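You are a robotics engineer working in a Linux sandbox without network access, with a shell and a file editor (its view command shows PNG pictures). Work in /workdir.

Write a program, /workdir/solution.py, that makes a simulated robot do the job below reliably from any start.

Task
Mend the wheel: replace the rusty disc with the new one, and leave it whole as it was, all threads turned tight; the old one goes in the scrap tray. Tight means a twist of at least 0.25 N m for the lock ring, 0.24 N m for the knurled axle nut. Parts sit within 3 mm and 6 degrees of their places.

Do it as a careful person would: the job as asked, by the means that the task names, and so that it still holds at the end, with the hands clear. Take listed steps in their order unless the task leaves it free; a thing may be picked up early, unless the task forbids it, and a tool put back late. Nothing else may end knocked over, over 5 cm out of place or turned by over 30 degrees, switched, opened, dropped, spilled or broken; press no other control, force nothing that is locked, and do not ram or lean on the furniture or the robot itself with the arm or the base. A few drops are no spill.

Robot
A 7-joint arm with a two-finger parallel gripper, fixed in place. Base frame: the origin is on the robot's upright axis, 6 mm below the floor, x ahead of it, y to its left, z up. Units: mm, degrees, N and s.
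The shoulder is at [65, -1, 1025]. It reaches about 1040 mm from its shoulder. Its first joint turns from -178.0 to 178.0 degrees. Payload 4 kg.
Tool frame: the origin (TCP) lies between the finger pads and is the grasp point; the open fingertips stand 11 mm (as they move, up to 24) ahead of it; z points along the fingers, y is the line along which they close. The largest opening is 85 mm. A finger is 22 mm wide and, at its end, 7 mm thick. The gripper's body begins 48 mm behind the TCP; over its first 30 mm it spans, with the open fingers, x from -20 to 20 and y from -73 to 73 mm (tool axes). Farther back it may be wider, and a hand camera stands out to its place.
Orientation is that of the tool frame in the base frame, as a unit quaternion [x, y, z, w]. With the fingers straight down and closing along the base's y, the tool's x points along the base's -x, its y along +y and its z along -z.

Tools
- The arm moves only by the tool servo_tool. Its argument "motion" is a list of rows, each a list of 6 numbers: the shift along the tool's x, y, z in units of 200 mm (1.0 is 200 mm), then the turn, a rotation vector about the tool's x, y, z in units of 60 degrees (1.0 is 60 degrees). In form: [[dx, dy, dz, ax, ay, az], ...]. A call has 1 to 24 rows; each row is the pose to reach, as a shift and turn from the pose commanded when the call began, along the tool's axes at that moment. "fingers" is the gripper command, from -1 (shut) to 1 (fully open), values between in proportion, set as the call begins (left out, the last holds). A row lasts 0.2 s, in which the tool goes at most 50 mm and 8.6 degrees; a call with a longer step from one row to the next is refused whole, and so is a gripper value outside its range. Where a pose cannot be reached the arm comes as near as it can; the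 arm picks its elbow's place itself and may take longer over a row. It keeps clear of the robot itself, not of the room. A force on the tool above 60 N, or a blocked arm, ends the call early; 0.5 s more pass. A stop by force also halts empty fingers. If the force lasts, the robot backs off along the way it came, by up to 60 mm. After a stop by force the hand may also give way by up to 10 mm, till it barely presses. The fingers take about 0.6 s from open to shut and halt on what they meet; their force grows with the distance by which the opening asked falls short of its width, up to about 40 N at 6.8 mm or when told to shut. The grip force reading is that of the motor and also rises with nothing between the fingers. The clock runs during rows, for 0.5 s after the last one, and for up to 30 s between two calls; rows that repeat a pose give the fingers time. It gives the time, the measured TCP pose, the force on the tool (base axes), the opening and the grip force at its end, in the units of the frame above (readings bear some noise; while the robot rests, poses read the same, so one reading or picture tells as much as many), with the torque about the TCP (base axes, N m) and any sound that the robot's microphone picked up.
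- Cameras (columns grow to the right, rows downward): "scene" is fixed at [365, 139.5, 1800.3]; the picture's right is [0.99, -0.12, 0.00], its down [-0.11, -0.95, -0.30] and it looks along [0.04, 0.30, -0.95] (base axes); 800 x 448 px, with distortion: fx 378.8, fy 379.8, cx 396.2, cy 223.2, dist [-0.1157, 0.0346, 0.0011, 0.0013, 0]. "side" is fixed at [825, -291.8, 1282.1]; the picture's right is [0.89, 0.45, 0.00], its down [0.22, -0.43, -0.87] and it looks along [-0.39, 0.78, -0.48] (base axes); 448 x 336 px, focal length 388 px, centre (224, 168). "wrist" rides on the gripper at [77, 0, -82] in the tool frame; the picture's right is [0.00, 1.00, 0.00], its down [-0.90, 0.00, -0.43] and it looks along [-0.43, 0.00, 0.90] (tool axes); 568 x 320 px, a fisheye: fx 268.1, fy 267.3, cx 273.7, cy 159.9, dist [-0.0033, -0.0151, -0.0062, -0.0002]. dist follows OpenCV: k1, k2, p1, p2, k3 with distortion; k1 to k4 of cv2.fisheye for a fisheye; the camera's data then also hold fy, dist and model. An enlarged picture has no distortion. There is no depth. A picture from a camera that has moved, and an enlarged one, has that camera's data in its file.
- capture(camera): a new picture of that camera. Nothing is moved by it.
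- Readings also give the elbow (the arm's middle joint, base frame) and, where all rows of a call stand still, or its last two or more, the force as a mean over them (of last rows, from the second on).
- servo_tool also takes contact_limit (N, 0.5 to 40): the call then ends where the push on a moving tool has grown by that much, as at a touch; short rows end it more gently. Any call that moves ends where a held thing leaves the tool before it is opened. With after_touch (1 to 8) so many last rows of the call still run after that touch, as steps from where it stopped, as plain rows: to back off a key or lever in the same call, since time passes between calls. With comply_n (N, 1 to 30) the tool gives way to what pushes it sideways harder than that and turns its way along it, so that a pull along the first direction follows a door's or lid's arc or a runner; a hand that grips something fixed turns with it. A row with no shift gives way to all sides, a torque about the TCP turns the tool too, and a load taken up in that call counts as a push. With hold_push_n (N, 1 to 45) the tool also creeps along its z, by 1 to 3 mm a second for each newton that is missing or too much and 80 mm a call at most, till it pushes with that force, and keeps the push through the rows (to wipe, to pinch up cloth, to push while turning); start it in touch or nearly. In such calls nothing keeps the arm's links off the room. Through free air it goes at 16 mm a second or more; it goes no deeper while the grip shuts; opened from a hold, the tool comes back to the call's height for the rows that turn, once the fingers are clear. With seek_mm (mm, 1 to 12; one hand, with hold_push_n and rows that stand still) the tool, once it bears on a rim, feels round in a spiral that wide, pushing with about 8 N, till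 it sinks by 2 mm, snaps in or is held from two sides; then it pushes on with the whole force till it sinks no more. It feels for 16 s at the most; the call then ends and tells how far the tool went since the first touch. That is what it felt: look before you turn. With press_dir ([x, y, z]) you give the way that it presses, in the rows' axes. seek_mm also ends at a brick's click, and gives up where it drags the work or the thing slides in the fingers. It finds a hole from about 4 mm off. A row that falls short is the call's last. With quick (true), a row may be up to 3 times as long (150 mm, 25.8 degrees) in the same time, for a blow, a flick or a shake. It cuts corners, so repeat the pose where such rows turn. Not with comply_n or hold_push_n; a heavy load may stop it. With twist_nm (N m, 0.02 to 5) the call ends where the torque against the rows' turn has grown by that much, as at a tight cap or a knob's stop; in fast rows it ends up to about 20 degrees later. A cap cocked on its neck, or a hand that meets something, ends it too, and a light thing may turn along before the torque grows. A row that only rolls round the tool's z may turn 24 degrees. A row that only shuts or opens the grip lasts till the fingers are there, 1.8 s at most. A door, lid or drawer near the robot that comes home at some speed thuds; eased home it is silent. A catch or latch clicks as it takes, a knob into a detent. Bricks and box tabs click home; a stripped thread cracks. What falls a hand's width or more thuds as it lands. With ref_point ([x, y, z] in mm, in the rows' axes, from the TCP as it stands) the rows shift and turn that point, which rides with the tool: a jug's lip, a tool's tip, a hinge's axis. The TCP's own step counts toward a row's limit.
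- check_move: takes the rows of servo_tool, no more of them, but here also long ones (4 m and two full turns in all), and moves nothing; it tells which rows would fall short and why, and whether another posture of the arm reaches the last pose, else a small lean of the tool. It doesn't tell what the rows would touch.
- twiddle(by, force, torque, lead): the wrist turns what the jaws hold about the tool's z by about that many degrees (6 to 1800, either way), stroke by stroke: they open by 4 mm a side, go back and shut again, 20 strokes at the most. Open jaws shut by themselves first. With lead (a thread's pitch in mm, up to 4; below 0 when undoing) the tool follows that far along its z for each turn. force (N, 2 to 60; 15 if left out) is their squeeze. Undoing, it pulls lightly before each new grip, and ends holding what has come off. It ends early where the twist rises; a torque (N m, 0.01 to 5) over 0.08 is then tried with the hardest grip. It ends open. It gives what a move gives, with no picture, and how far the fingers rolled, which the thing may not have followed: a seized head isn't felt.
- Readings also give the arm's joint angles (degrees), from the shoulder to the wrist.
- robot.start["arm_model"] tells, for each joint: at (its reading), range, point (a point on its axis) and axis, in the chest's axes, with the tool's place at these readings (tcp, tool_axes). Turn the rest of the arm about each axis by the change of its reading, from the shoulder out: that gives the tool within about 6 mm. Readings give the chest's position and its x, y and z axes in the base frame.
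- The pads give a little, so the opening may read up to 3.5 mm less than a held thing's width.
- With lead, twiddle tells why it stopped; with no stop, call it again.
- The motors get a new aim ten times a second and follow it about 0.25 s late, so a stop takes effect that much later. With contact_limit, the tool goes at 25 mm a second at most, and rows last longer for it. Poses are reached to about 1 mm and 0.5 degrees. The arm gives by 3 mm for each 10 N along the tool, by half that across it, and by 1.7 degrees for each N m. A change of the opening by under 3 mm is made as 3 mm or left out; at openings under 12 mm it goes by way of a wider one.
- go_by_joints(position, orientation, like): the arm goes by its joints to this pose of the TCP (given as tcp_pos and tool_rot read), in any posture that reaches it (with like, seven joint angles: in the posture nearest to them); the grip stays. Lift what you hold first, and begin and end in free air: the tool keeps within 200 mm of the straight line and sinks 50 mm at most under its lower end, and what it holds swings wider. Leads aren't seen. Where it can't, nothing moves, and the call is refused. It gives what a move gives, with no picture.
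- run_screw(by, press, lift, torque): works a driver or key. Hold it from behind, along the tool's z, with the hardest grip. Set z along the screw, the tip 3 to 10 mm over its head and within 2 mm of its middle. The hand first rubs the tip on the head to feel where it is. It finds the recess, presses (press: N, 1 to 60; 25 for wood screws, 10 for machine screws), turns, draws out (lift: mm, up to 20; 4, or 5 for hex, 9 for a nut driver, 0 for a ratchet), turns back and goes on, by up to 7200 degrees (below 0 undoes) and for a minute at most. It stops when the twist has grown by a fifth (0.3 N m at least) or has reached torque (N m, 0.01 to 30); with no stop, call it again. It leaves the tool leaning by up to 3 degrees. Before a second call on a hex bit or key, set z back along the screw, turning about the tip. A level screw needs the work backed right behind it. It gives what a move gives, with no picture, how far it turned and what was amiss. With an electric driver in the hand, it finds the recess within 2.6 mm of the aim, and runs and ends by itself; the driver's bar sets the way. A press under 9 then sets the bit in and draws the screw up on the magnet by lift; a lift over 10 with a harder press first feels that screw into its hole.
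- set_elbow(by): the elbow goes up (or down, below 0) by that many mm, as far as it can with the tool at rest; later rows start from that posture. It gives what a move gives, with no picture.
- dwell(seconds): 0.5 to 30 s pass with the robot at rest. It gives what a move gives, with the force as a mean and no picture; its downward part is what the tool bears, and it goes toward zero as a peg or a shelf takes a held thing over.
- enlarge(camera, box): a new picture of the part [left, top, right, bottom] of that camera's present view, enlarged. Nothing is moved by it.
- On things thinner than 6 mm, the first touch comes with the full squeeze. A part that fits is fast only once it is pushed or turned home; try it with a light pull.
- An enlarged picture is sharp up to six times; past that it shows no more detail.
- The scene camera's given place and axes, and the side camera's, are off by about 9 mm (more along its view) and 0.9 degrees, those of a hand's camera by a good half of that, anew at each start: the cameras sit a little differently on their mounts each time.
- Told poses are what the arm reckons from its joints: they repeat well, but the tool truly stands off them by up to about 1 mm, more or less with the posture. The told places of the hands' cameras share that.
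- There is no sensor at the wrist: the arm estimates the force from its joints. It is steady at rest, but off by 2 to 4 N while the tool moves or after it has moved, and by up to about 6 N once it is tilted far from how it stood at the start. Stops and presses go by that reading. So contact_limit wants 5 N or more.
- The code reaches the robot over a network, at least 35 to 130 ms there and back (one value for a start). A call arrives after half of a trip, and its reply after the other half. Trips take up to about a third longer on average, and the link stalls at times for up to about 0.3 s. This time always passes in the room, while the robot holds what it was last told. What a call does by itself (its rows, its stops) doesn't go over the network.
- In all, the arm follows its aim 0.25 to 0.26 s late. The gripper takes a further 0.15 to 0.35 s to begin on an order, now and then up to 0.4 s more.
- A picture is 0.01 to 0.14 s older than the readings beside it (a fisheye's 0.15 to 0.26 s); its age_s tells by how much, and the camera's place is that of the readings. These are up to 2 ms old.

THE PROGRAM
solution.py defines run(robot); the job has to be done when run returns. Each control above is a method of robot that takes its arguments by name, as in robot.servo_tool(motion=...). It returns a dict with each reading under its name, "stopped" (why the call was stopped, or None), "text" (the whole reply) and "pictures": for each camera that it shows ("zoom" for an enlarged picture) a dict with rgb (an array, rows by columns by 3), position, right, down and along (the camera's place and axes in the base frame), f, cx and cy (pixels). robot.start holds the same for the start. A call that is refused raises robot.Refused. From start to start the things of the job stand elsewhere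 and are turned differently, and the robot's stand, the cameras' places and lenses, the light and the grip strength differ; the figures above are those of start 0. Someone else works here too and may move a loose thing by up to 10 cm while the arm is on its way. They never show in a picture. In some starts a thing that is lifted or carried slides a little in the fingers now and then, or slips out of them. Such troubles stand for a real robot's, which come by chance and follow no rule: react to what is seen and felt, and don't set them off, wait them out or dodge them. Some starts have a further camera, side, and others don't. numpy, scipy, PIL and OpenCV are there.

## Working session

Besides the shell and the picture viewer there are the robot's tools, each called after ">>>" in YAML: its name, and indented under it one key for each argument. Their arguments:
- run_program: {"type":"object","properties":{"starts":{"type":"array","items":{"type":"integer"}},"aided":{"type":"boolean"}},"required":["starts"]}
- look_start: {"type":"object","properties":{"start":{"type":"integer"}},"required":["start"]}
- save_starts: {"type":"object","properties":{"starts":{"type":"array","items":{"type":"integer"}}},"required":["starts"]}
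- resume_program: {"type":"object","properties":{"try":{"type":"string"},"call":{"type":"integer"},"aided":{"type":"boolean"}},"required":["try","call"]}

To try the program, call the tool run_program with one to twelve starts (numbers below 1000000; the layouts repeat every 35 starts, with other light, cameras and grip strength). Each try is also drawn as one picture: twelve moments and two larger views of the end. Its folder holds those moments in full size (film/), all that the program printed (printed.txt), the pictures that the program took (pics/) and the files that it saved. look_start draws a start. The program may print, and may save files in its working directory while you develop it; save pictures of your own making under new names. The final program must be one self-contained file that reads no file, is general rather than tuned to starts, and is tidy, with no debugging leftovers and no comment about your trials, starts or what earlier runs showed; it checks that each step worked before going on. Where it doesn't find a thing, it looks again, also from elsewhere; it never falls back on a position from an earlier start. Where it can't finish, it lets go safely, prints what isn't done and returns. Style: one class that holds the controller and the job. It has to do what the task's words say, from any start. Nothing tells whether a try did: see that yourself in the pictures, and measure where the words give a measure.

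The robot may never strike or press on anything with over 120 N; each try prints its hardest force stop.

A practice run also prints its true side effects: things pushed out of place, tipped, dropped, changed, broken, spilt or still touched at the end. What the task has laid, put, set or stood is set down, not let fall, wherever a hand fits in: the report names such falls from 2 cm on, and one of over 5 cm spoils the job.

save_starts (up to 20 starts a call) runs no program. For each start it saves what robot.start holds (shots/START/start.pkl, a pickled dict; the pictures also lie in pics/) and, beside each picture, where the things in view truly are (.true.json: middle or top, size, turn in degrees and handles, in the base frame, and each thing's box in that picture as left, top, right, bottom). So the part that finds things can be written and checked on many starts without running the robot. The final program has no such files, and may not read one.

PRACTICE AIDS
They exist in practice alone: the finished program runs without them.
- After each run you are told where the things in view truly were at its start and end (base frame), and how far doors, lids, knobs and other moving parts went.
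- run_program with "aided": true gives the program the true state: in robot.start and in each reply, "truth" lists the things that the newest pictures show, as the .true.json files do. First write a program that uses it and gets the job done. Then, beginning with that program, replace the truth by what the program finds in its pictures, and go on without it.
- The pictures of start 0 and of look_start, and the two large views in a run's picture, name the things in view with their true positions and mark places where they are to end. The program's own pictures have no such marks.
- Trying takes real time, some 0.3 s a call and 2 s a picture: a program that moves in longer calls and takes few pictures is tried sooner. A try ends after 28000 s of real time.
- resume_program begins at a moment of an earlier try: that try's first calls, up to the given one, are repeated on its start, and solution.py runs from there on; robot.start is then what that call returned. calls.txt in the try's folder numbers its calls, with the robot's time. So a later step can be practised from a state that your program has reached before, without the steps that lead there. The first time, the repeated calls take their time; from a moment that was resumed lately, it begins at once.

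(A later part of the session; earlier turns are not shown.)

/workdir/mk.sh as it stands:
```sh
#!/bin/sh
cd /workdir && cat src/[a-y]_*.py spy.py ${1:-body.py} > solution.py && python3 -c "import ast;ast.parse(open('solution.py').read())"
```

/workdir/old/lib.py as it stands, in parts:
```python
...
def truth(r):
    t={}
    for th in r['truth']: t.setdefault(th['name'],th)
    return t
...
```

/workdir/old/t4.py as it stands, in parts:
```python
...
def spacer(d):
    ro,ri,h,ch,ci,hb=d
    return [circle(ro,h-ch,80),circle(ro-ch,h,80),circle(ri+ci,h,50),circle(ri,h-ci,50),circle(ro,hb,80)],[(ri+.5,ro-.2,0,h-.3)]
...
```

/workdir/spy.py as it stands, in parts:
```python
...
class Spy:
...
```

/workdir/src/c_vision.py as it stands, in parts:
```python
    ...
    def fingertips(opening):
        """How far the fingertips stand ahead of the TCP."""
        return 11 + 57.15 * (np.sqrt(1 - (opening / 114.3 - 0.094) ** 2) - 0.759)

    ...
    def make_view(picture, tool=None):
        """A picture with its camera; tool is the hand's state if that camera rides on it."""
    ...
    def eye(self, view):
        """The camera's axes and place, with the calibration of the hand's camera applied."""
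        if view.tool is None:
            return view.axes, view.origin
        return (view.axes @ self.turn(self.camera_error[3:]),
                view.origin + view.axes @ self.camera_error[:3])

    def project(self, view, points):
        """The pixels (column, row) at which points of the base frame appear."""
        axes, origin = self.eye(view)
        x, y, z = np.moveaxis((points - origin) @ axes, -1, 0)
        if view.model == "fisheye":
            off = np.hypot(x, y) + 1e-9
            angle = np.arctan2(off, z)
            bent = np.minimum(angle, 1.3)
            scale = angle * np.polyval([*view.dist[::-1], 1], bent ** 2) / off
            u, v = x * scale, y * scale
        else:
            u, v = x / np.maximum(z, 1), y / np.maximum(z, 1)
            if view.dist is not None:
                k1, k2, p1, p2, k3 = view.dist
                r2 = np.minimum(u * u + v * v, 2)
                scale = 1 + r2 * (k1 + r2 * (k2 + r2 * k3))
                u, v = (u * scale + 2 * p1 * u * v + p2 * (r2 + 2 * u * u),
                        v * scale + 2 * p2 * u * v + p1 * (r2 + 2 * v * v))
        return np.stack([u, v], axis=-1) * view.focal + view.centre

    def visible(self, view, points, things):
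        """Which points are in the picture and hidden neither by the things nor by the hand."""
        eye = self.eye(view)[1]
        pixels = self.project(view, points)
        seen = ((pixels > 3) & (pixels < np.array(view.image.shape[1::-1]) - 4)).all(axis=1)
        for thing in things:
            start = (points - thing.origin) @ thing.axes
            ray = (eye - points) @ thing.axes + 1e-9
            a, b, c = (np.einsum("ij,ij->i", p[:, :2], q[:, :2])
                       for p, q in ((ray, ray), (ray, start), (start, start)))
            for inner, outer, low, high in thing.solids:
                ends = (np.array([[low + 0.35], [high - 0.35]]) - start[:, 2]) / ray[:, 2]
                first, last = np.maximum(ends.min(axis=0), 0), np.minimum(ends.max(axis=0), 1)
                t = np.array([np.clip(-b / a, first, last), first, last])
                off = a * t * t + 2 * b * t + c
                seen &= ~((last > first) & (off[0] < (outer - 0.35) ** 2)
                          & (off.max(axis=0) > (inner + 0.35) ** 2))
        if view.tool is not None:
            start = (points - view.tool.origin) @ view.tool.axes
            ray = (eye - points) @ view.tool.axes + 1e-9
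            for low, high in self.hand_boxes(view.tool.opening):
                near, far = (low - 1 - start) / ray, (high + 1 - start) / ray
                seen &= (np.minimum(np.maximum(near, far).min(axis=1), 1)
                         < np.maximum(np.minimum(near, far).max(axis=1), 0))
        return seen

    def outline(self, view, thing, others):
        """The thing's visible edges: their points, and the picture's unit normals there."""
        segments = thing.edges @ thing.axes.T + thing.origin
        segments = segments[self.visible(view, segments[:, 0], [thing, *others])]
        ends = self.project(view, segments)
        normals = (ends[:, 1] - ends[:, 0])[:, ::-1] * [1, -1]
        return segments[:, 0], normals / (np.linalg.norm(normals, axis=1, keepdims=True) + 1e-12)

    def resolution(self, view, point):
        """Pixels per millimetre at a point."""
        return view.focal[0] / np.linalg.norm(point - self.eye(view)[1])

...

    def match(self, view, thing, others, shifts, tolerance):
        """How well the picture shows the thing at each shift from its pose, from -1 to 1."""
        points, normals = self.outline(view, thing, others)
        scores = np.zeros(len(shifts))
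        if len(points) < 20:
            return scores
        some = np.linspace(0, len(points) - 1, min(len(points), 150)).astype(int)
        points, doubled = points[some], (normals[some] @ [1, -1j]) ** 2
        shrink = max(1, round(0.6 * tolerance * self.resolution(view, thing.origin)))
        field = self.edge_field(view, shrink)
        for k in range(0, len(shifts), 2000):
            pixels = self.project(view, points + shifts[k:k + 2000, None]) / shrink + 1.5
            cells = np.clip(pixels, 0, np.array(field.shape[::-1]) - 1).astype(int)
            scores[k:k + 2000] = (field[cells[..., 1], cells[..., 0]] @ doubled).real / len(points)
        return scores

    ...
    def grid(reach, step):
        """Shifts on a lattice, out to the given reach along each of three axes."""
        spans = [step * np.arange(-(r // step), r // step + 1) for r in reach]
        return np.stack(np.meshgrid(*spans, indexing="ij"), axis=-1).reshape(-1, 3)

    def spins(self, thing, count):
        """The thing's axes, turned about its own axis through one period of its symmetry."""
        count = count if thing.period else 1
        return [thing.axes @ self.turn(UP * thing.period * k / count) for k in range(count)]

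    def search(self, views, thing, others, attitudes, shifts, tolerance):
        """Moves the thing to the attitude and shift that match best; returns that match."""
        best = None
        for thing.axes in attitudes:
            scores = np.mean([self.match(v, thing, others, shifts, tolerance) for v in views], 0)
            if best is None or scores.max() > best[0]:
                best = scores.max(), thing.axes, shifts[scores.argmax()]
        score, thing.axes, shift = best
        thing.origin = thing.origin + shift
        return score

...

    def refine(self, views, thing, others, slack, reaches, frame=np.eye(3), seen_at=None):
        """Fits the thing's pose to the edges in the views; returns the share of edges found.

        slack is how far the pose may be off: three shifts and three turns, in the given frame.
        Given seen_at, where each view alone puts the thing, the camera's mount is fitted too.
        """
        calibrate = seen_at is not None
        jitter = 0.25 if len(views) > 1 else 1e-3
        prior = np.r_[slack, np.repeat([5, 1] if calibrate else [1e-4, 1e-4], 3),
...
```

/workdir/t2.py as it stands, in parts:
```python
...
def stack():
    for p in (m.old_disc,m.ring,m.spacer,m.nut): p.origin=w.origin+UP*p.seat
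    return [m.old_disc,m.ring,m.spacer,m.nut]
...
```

View /workdir/pics/a.png

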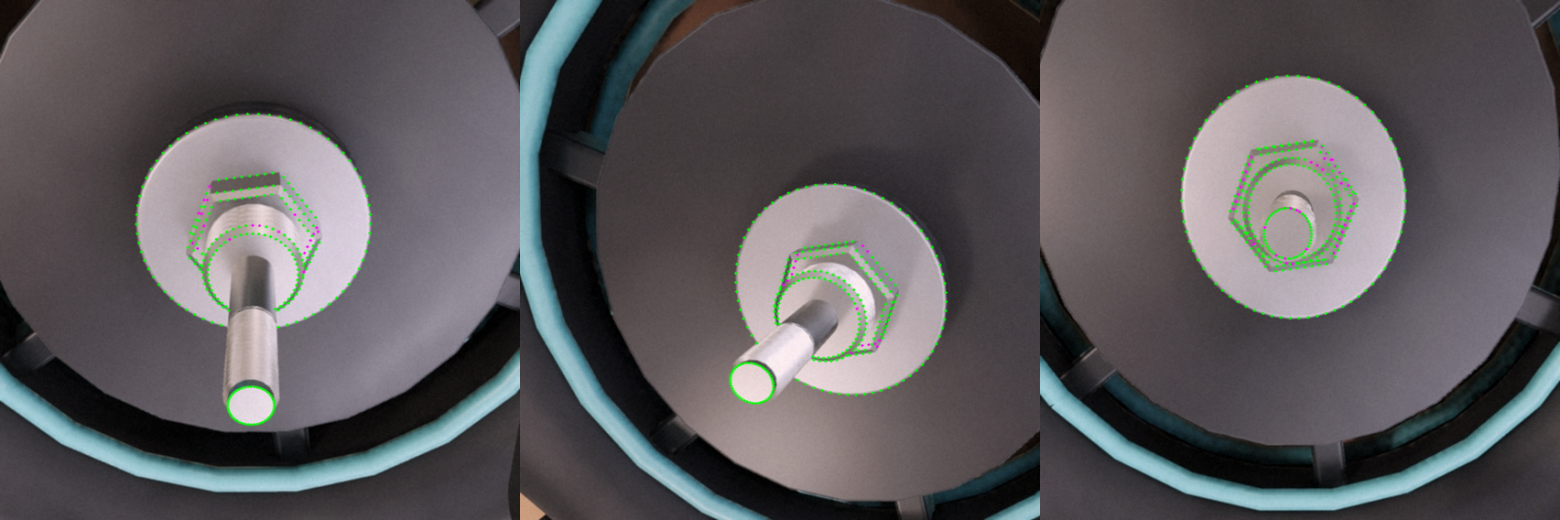

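```bash
cd /workdir && cat > src/a_head.py <<'E'
"""Replaces the rusty brake disc of a scooter wheel that lies on a table.

Lengths are in mm, angles in degrees. Things are found by fitting models of their edges to
pictures; the hand's camera is calibrated on the wheel before anything is gripped.
"""
from itertools import product
from types import SimpleNamespace as Record

import cv2
import numpy as np
from scipy.spatial.transform import Rotation

UP = np.array([0.0, 0.0, 1.0])

# The wheel: its radius, and levels above the table on which it lies.
TYRE_RADIUS, TYRE_TOP = 160.0, 66.0
DISC_SEAT, RING_SEAT, SPACER_SEAT, NUT_SEAT, AXLE_TIP = 67.0, 79.0, 93.0, 117.0, 143.0

# The arm: its first joint, its links, and how far the hand turns either way from straight.
SHOULDER = np.array([60.0, 0.0, 1025.0])
UPPER_ARM, FOREARM, HAND = 421.0, 314.0, 310.0
SWING = 165.0

USUAL_TABLE_HEIGHT = 740.0  # where the search begins; the true height is measured
FOUND = 0.6  # share of a model's edges that a picture has to show
TOUCH = 8.0  # N
TIGHT = 0.35  # N m, with a margin for the noise of the reading


class WheelMender:
    """The controller and the job."""

    class Mishap(Exception):
        """A step went wrong in a way that a new attempt may put right."""

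    def __init__(self, robot):
        self.robot = robot
        self.make_things()
        self.stack = [self.old_disc, self.ring, self.spacer, self.nut]
        self.held = self.hold = self.table = None
        self.camera_error = np.zeros(6)
        self.note(robot.dwell(seconds=0.5))
        self.adopt_pose()
        self.lens = self.look()
        self.mount = Record(axes=self.tool.axes.T @ self.lens.axes,
                            origin=(self.lens.origin - self.tool.origin) @ self.tool.axes)

E
cat > src/b_models.py <<'E'
    # ---------------------------------------------------------------- models of the things

    @staticmethod
    def circle(radius, z, count, centre=(0.0, 0.0), flutes=0):
        """A level circle as short segments, shaped (count, 2, 3); wavy if it has flutes."""
        angle = np.linspace(0, 2 * np.pi, count, endpoint=False)[:, None] + [0, 0.01]
        radius = radius * (0.975 + 0.025 * np.cos(flutes * angle))
        return np.stack([centre[0] + radius * np.cos(angle), centre[1] + radius * np.sin(angle),
                         np.full(angle.shape, z)], axis=-1)

    @staticmethod
    def polygon(sides, across, z, count):
        """The middle stretches of the sides of a level regular polygon, as short segments."""
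        normal = np.exp(2j * np.pi * np.arange(sides) / sides)[:, None, None]
        along = np.linspace(-0.8, 0.8, count)[:, None] + [0, 0.01]
        points = (normal * across / 2 * (1 + 1j * along * np.tan(np.pi / sides))).reshape(-1, 2)
        return np.stack([points.real, points.imag, np.full(points.shape, z)], axis=-1)

    @staticmethod
    def thing(name, edges, solids, period, **facts):
        """A thing: its edges, its coaxial tubes (inner, outer, low, high), symmetry and pose."""
        return Record(name=name, edges=np.vstack(edges), solids=solids, period=period,
                      radius=max(solid[1] for solid in solids), axes=np.eye(3), origin=None,
                      **facts)

    def make_collar(self, name, radius, bore, height, flutes, **facts):
        """A fluted nut or ring, or a plain spacer."""
        count = 6 * flutes or 72
        edges = []
        for face, inward in ((0.0, 1), (height, -1)):
            edges += [self.circle(radius - 0.48, face, count, flutes=flutes),
                      self.circle(radius, face + 0.55 * inward, count, flutes=flutes)]
            if flutes:
                edges += [self.circle(bore, face or 0.95, count, flutes=flutes)]
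            else:
                edges += [self.circle(bore + 1.24, face, 48),
                          self.circle(bore, face + 1.24 * inward, 48)]
        solid = (bore + 0.2, radius * (0.955 if flutes else 0.995), 0.2, height - 0.2)
        return self.thing(name, edges, [solid], 360 / flutes if flutes else 0,
                          width=2 * radius, height=height, grip_from=0.0, **facts)

    def make_disc(self, name):
        """A brake disc: a drilled plate under a boss with a hexagonal bore."""
        edges = [self.circle(70, 2, 90), self.circle(25, 12, 60), self.polygon(6, 31, 12, 6)]
        for k in range(24):
            way = np.array([np.cos(k * np.pi / 12), np.sin(k * np.pi / 12)])
            edges.append(self.circle(1.9, 2, 5, way * (63.6 if k % 2 else 56.05)))
            if k % 4 == 0:
                edges.append(self.circle(8, 2, 20, way * 39))
        return self.thing(name, edges, [(16.5, 70, 0, 2), (16.5, 25, 0, 12)], 60, width=50.0,
                          height=12.0, grip_from=2.0, seat=DISC_SEAT, pitch=0, thread=0.0)

    def make_things(self):
        self.nut = self.make_collar("axle nut", 16.0, 5.3, 13.0, 14,
                                    seat=NUT_SEAT, pitch=1.5, thread=8.5)
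        self.spacer = self.make_collar("spacer", 15.0, 5.41, 24.0, 0,
                                       seat=SPACER_SEAT, pitch=0, thread=0.0)
        self.ring = self.make_collar("lock ring", 21.0, 12.35, 12.0, 18,
                                     seat=RING_SEAT, pitch=1.0, thread=3.0)
        self.old_disc, self.new_disc = self.make_disc("rusty disc"), self.make_disc("new disc")
        self.tray = self.thing(
            "scrap tray", [self.polygon(4, 190, 28, 24), self.polygon(4, 183, 28, 24)],
            [(95, 125, 0, 28)], 90)
        self.rim_edges = np.vstack([self.circle(92.5, 60, 60), self.circle(100, 60, 60),
                                    self.circle(156, 35, 60)])
        self.tip_edges = self.circle(4.0, AXLE_TIP, 48)
        self.hub_edges = np.vstack([
            self.circle(30.7, 66.2, 72), self.polygon(6, 30, DISC_SEAT, 8),
            self.polygon(6, 30, 76.6, 8), self.polygon(6, 27, 78.3, 8),
            self.circle(11.8, 91.6, 48), self.circle(10.4, SPACER_SEAT, 48)])
        self.wheel = self.thing(
            "wheel", [self.rim_edges],
            [(101, 150, 10, 58), (0, 75, 0, 57), (0, 30, 0, 66), (0, 14, 0, 77),
             (0, 11.8, 0, 92), (0, 5, 0, AXLE_TIP - 1)], 60)
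        self.things = [self.wheel, self.tray, self.old_disc, self.new_disc,
                       self.ring, self.spacer, self.nut]

    def besides(self, thing):
        """The other things whose places are known."""
        return [other for other in self.things if other is not thing and other.origin is not None]

    def level(self, part):
        """The height of a part's underside above the table."""
        return part.origin[2] - self.wheel.origin[2]

    @staticmethod
    def tilt(part):
        return np.degrees(np.arccos(np.clip(part.axes[2, 2], -1, 1)))

E
python3 - <<'E'
s=open('/workdir/src/c_vision.py').read()
# the other things now come from the controller's own list
s=s.replace("def outline(self, view, thing, others):","def outline(self, view, thing):").replace("[thing, *others])]","[thing, *self.besides(thing)])]")
s=s.replace("def match(self, view, thing, others, shifts, tolerance):","def match(self, view, thing, shifts, tolerance):").replace("self.outline(view, thing, others)","self.outline(view, thing)")
s=s.replace("def search(self, views, thing, others, attitudes, shifts, tolerance):","def search(self, views, thing, attitudes, shifts, tolerance):").replace("self.match(v, thing, others, shifts, tolerance)","self.match(v, thing, shifts, tolerance)")
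s=s.replace("def refine(self, views, thing, others, slack,","def refine(self, views, thing, slack,")
s=s.replace('''        for thing in things:
            start =''','''        if view.model == "fisheye":
            seen &= np.linalg.norm(pixels - view.centre, axis=1) < 1.02 * view.focal[0]
        for thing in things:
            start =''')
open('/workdir/src/c_vision.py','w').write(s)
E
cat > src/d_motion.py <<'E'
    # ---------------------------------------------------------------- moving

    @staticmethod
    def wrap(angle, period=360.0):
        return (angle + period / 2) % period - period / 2

    @staticmethod
    def bearing(vector):
        return np.degrees(np.arctan2(vector[1], vector[0]))

    @staticmethod
    def apart(points, other):
        """The level distance between points."""
        return np.linalg.norm((points - other)[..., :2], axis=-1)

    def heading(self, point):
        """The direction of a point from the arm's first joint."""
        return self.bearing(point - SHOULDER)

    def attitude(self, yaw, lean=0.0):
        """Tool axes with the camera towards yaw and the fingers leaning that way too."""
        return self.turn(UP * yaw) @ np.diag([1.0, -1.0, -1.0]) @ self.turn([0, lean, 0])

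    def reachable(self, point, axes):
        """Whether the arm, elbow up, can hold the tool so."""
        wrist = point - HAND * axes[:, 2] - SHOULDER
        span = np.linalg.norm(wrist)
        if not 380 < span < UPPER_ARM + FOREARM - 6:
            return False
        sag = np.degrees(np.arccos((span ** 2 + FOREARM ** 2 - UPPER_ARM ** 2)
                                   / (2 * span * FOREARM)))
        hinge = np.cross(UP, wrist)
        forearm = self.turn(hinge / np.linalg.norm(hinge) * sag) @ wrist / span
        return forearm @ axes[:, 2] > np.cos(np.radians(114))

    def note(self, reply):
        """Keeps a reply's readings; a held part rides with the tool."""
        self.reading = reply
        self.tool = Record(axes=Rotation.from_quat(reply["tool_rot"]).as_matrix(),
                           origin=np.array(reply["tcp_pos"], float), opening=reply["grip_width"])
        if self.held:
            self.held.axes = self.tool.axes @ self.hold.axes
            self.held.origin = self.tool.origin + self.tool.axes @ self.hold.origin

    def adopt_pose(self):
        """Takes the measured pose as the commanded one, with the yaw on the wrist's own turn."""
        axes = self.tool.axes
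        near = self.heading(self.tool.origin) + self.reading["joint angles"][6]
        self.aim = Record(origin=self.tool.origin.copy(), axes=axes, checks=0,
                          yaw=near + self.wrap(self.bearing(axes[:, 1]) + 90 - near),
                          lean=np.degrees(np.arctan2(axes[2, 0], -axes[2, 2])))

    def rest(self):
        """Lets the arm settle in free air, and corrects the reckoning of the commanded pose."""
        self.note(self.robot.dwell(seconds=0.5))
        aim = self.aim
        aim.checks = min(aim.checks + 1, 4)
        twist = Rotation.from_matrix(self.tool.axes @ aim.axes.T).as_rotvec(degrees=True)
        aim.origin = aim.origin + (self.tool.origin - aim.origin) / (aim.checks + 1)
        aim.axes = self.turn(twist / (aim.checks + 1)) @ aim.axes
        self.check_hold()

    def check_hold(self):
        if self.held and ("left the tool" in (self.reading["stopped"] or "")
                          or self.tool.opening < self.held.width - 8):
            part, self.held = self.held, None
            part.lost = True
            raise self.Mishap(f"the {part.name} slipped out of the fingers")

    def servo(self, rows, **options):
        """Runs rows of shifts (mm) and turns (degrees); returns False if a limit ended them."""
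        motion = np.array(rows, float) / [200, 200, 200, 60, 60, 60]
        self.note(self.robot.servo_tool(motion=motion.tolist(), **options))
        stop = self.reading["stopped"] or ""
        short = "out of reach" in self.reading["text"]
        if short or "hold_push_n" in options or (stop and "row's line" not in stop):
            self.adopt_pose()
        self.check_hold()
        if short or (stop and "asked" not in stop and "hold_push_n" not in options):
            raise self.Mishap(stop or "a pose was out of reach")
        return not stop

    def follow(self, poses, **options):
        """Goes through poses (x, y, z, yaw, lean); returns False if a touch ended the move."""
        for first in range(0, len(poses), 20):
            aim, leg = self.aim, poses[first:first + 20]
            rows = [np.r_[(pose[:3] - aim.origin) @ aim.axes, Rotation.from_matrix(
                aim.axes.T @ self.attitude(*pose[3:])).as_rotvec(degrees=True)] for pose in leg]
            arrived, end = self.servo(rows, **options), leg[-1]
            if not arrived:
                start = np.r_[aim.origin, aim.yaw, aim.lean]
                way = end - start
                done = (self.tool.origin - aim.origin) @ way[:3] / (way[:3] @ way[:3] + 1e-9)
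                end, aim.checks = start + way * np.clip(done, 0, 1), 0
            aim.origin, (aim.yaw, aim.lean), aim.axes = end[:3], end[3:], self.attitude(*end[3:])
            if not arrived:
                return False
        return True

    def line(self, point, yaw, lean, step):
        """Poses on the straight way to a goal; what is None stays as it is."""
        aim = self.aim
        start = np.r_[aim.origin, aim.yaw, aim.lean]
        way = np.r_[aim.origin if point is None else point, aim.yaw if yaw is None else yaw,
                    aim.lean if lean is None else lean] - start
        count = int(max(np.linalg.norm(way[:3]) / step, np.linalg.norm(way[3:]) / 8)) + 1
        return start + way * np.arange(1, count + 1)[:, None] / count

    def move(self, point=None, yaw=None, lean=None, step=45.0, **options):
        return self.follow(self.line(point, yaw, lean, step), **options)

    def feel(self, point, step=4.0):
        """Moves slowly to a point; returns False if something was touched on the way."""
        return self.move(point, step=step, contact_limit=TOUCH)

    def clear_height(self, points):
        """The least heights at which the TCP passes over everything at these points."""
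        hang = 26.0
        if self.held:
            hang = max(hang, self.tool.origin[2] - self.underside(self.held))
        near_axle = self.apart(points, self.wheel.origin) < 110
        return self.wheel.origin[2] + np.where(near_axle, AXLE_TIP, TYRE_TOP) + hang + 12

    def rise(self):
        height = self.clear_height(self.aim.origin)
        if self.aim.origin[2] < height - 4:
            self.move(np.r_[self.aim.origin[:2], height], step=25)

    def travel(self, point, yaw=None, lean=0.0):
        """Goes to a point, or as far over it as is clear, passing over the wheel and its axle."""
        self.rise()
        poses = self.line(point, yaw, lean, 30.0)
        need = self.clear_height(poses[:, :3])
        rows_apart = np.abs(np.subtract.outer(*[np.arange(len(poses))] * 2))
        poses[:, 2] = np.maximum(poses[:, 2], (need - 30 * rows_apart).max(axis=1))
        poses[:, 2] = np.minimum(poses[:, 2], self.aim.origin[2] + 34 * (rows_apart[0] + 1))
        self.follow(poses)

    def roll(self, angle, rise=0.0, step=23.0, **options):
        """Turns the upright tool anticlockwise seen from above; False if a twist ended it."""
        count = int(abs(angle) / step) + 1
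        rows = [np.array([0, 0, -rise, 0, 0, -angle]) * k / count for k in range(1, count + 1)]
        if not self.servo(rows, **options):
            return False
        self.aim.origin = self.aim.origin - self.aim.axes[:, 2] * rise
        self.aim.axes, self.aim.yaw = self.aim.axes @ self.turn(-UP * angle), self.aim.yaw + angle
        return True

    def set_opening(self, opening):
        if abs(opening - self.tool.opening) > 3:
            self.servo([np.zeros(6)], fingers=float(np.clip(opening / 42.5 - 1, -1, 1)))

    def look(self, point=None, radius=None, settle=True):
        """A view from the hand: all of it, or enlarged round a point."""
        if settle:
            self.rest()
        if point is None:
            picture = self.robot.capture(camera="wrist")["pictures"]["wrist"]
            return self.make_view(picture, self.tool)
        self.lens.axes = self.tool.axes @ self.mount.axes
        self.lens.origin = self.tool.origin + self.tool.axes @ self.mount.origin
        return self.enlarge("wrist", self.lens, point, radius)

    def enlarge(self, camera, whole, point, radius):
        """An enlarged view of the part of a camera's whole view that lies round a point."""
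        size = np.array(whole.image.shape[1::-1])
        half = int(np.clip(radius * self.resolution(whole, point), 45, size[1] // 2))
        middle = np.clip(self.project(whole, point), half, size - half).astype(int)
        reply = self.robot.enlarge(camera=camera, box=np.r_[middle - half, middle + half].tolist())
        return self.make_view(reply["pictures"]["zoom"], whole.tool and self.tool)

E
cat > src/e_find.py <<'E'
    # ---------------------------------------------------------------- finding

    def scan(self, views, thing, centre, reach, step, attitudes):
        """The likeliest poses of a thing round a centre, as (match, axes, origin), best first."""
        tile = step * (2 * round(50 / step) + 1)
        shifts = self.grid((tile / 2, tile / 2, 0), step)
        hits = []
        for middle in centre + self.grid((reach + tile / 2, reach + tile / 2, 0), tile):
            if 300 < self.apart(middle, SHOULDER) < 1000:
                for view in views:
                    thing.origin, thing.axes = middle, attitudes[0]
                    shown = len(self.outline(view, thing)[0]) / len(thing.edges)
                    if shown > 0.2:
                        score = self.search([view], thing, attitudes, shifts, step)
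                        hits.append((score * shown ** 0.5, thing.axes, thing.origin))
        thing.origin, best = None, []
        for hit in sorted(hits, key=lambda hit: -hit[0]):
            if all(self.apart(hit[2], other[2]) > thing.radius for other in best):
                best.append(hit)
        return best

    def fit_lying_flat(self, view, thing, reach, lift=1.0):
        """Fits a level thing within reach of its pose; lift is the doubt about its height."""
        thing.axes = self.turn(UP * self.bearing(thing.axes[:, 0]))
        step = 3.0 if thing.radius > 60 else 2.0
        if reach > step:
            self.search([view], thing, self.spins(thing, 10 if thing.radius > 60 else 1),
                        self.grid((reach, reach, 0), step), step)
        if thing.radius > 60:
            reaches = (5, 4, 3, 2, 1, 0.6, 0.4) if reach > step else (2, 1, 0.6, 0.4)
        else:
            self.search([view], thing, self.spins(thing, 6), self.grid((2, 2, lift), 0.5), 0.7)
            reaches = (0.6, 0.4, 0.3, 0.2)
        return self.refine([view], thing, [5, 5, lift, 1e-3, 1e-3, 5], reaches)

    def place_stack(self):
        for part in self.stack:
            part.origin = self.wheel.origin + UP * getattr(part, "level", part.seat)

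    def fit_wheel(self, view, reach, lift=0.4):
        """Fits the wheel's pose, by its disc or its bare hub; keeps the old pose if that fails."""
        wheel, before = self.wheel, (self.wheel.axes, self.wheel.origin)
        marks = self.stack[0].edges + UP * DISC_SEAT if self.stack else self.hub_edges
        found = 0.0
        for span in sorted({0, reach}):
            wheel.axes, wheel.origin = before
            if span:
                for part in self.stack:
                    part.origin = None
                wheel.edges = self.rim_edges
                self.search([view], wheel, [wheel.axes], self.grid((span, span, 0), 4), 4)
            self.place_stack()
            wheel.edges = np.vstack([marks, self.tip_edges])
            found = self.fit_lying_flat(view, wheel, 9 if span else 0, lift)
            if found > FOUND + 0.1:
                break
        if found < FOUND:
            wheel.axes, wheel.origin = before
        elif self.table:
            wheel.origin[2] = before[1][2]
        self.place_stack()
        return found >= FOUND

    def find_wheel(self):
        """Finds the wheel anywhere: the scene camera says where to look first."""
        wheel, upright = self.wheel, [np.eye(3)]
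        height = USUAL_TABLE_HEIGHT if wheel.origin is None else wheel.origin[2]
        centre = np.r_[SHOULDER[:2], height]
        for part in self.stack:
            part.origin = None
        for heading in (None, None, 45, 0, -45, -90, 90, 135):
            wheel.edges = self.rim_edges
            if heading is None:
                scene = self.make_view(self.robot.capture(camera="scene")["pictures"]["scene"])
                hits = self.scan([scene], wheel, centre, 900, 6, upright)
                if not hits:
                    continue
                heading = self.heading(hits[0][2])
            self.swing_to(heading, height + 320)
            for _, axes, origin in self.scan([self.look()], wheel, centre, 900, 5, upright)[:2]:
                wheel.axes, wheel.origin = axes, origin
                if self.fit_wheel(self.look(origin + UP * DISC_SEAT, 120, False), 20, 12):
                    return
            for thing in (wheel, *self.stack):
                thing.origin = None
        raise self.Mishap("the wheel was not found")

    def swing_to(self, heading, height):
        """Swings the hand round the robot, close in and high up, to look out in a direction."""
        self.move(np.r_[self.aim.origin[:2], max(self.aim.origin[2], height - 120)])
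        start, turned = self.heading(self.aim.origin), self.aim.yaw
        legs = int(abs(heading - start) / 50) + 1
        for k in range(1, legs + 1):
            way = self.turn(UP * (start + (heading - start) * k / legs))[:, 0]
            self.move(np.r_[(SHOULDER + 440 * way)[:2], height],
                      turned + (heading + 110 - turned) * k / legs, 0.0)

    def calibrate(self):
        """Finds the error of the camera's mount from views all round the axle, and the wheel's
        height by a touch on the axle's tip. Returns wide views of the table."""
        wheel, views, seen_at, wide = self.wheel, [], [], []
        heading = self.heading(wheel.origin)
        for height, turns in ((210, (110, 0, -110)), (158, (-150, -90, -30, 30, 90, 150))):
            for turn in turns:
                if turn == turns[0]:
                    self.move(wheel.origin + UP * height, heading + turn, 0.0)
                else:
                    self.roll(heading + turn - self.aim.yaw)
                view = self.look(wheel.origin + UP * 80, 100 if height > 200 else 80)
                if not self.fit_wheel(view, 30, 5):
                    raise self.Mishap("the wheel was lost from view")
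                views.append(view)
                seen_at.append(wheel.origin)
                if height > 200:
                    wide.append(self.look(settle=False))
        wheel.origin = np.mean(seen_at, axis=0)
        self.place_stack()
        found = self.refine(views, wheel, [20, 20, 20, 0.1, 0.1, 5], (2, 2, 2, 1, 1, 0.6, 0.4),
                            seen_at=np.array(seen_at))
        if found < FOUND:
            self.camera_error = np.zeros(6)
            raise self.Mishap("the views of the wheel do not agree")
        self.move(wheel.origin + UP * (AXLE_TIP + 45), heading + 90)
        self.set_opening(0)
        if self.feel(wheel.origin + UP * (AXLE_TIP + 8), step=2.0):
            raise self.Mishap("the axle was not where it was seen")
        error = self.tool.origin[2] - self.fingertips(0) - AXLE_TIP - wheel.origin[2]
        self.camera_error[:3] += error * UP @ views[0].axes
        wheel.origin = wheel.origin + error * UP
        self.place_stack()
        return wide

    def map_table(self, views):
        """Marks where the views show bare table, and how much room there is at each place."""
        cells = self.wheel.origin + self.grid((600, 600, 0), 5)
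        side = int(np.sqrt(len(cells)))
        open_ground = np.ones(len(cells), bool)
        for thing in self.besides(None):
            open_ground &= self.apart(cells, thing.origin) > thing.radius + 25
        round_wheel = self.apart(cells, self.wheel.origin) < 2 * TYRE_RADIUS
        votes = np.zeros(len(cells))
        for view in views:
            seen = open_ground & self.visible(view, cells, self.besides(None))
            pixels = self.project(view, cells).astype(np.float32).reshape(side, side, 2)
            colour = np.log(cv2.remap(view.image, pixels, None, cv2.INTER_LINEAR,
                                      borderMode=cv2.BORDER_REPLICATE)).reshape(-1, 3)
            colour -= np.median(colour[seen & round_wheel], axis=0)
            shade = colour.mean(axis=1)
            plain = (np.abs(shade) < 0.17) & (np.abs(colour - shade[:, None]).max(axis=1) < 0.05)
            votes += seen * np.where(plain, 1.0, -0.9)
        foreign = cv2.morphologyEx((votes < 0).astype(np.uint8).reshape(side, side),
                                   cv2.MORPH_OPEN, np.ones((3, 3), np.uint8))
        room = 5 * cv2.distanceTransform(1 - foreign, cv2.DIST_L2, 5).ravel()
        self.table = Record(cells=cells[votes > 0], room=room[votes > 0])

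    def free_spot(self, part):
        """A bare place on the table, in reach and near the wheel, with room for the fingers."""
        cells = self.table.cells
        margin = np.minimum(self.table.room - part.radius - 20, 685 - self.apart(cells, SHOULDER))
        for other in self.besides(part):
            margin = np.minimum(margin, self.apart(cells, other.origin) - other.radius
                                - max(part.radius + 20, 65))
        merit = (np.minimum(self.table.room, 130) + 10 * np.minimum(margin, 0)
                 - 0.3 * self.apart(cells, self.wheel.origin))
        if margin[merit.argmax()] < -20:
            raise self.Mishap(f"there is no room for the {part.name}")
        return cells[merit.argmax()].copy()

    def find_on_table(self, thing, views):
        """Finds the tray or the new disc, in these views or else in new ones."""
        centre, heading = self.wheel.origin, self.heading(self.wheel.origin)
        for turn in (None, 30, -30, 0):
            if turn is not None:
                self.swing_to(heading + turn, centre[2] + 320)
                views = [self.look()]
            thing.axes = np.eye(3)
            for _, axes, origin in self.scan(views, thing, centre, 520, 4, self.spins(thing, 9))[:2]:
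                thing.axes, thing.origin = axes, origin
                if max(self.fit_lying_flat(view, thing, 0) for view in views) > FOUND:
                    return
        thing.origin = None
        raise self.Mishap(f"the {thing.name} was not found")

E
```

```text
(no output)
```

```bash
cd /workdir && cat > body.py <<'E'

def run(robot):
    spy = Spy(robot); m = WheelMender(spy); t0 = _time.process_time()
    def show(th, name):
        t = spy.truth.get(name, {}); print('==', th.name, th.origin, 'yaw %.1f' % m.bearing(th.axes[:, 0]), 'true', t.get('centre', t.get('top')), t.get('yaw'), t.get('foot_top_z'), 'cpu %.1f' % (_time.process_time() - t0))
    m.find_wheel(); show(m.wheel, 'rear scooter wheel'); print(m.reading['joint angles'])
    wide = m.calibrate(); show(m.wheel, 'rear scooter wheel'); print('== cal', m.camera_error, m.debug_total[12:].reshape(-1, 3).T)
    m.move(m.wheel.origin + UP * 180); m.set_opening(85)
    h = m.heading(m.wheel.origin)
    for y in (165, -165, 165):
        m.roll(h + y - m.aim.yaw); print(m.reading['joint angles'])
    m.find_on_table(m.tray, wide); show(m.tray, 'scrap tray')
    m.find_on_table(m.new_disc, wide); show(m.new_disc, 'new disc')
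    m.map_table(wide)
    pickle.dump((m.camera_error, [(t.axes, t.origin) for t in m.things]), open('state.pkl', 'wb'))
    for p in (m.nut, m.spacer, m.ring):
        p.origin = m.free_spot(p); print('== spot', p.origin)
E
./mk.sh
```

```text
(no output)
```

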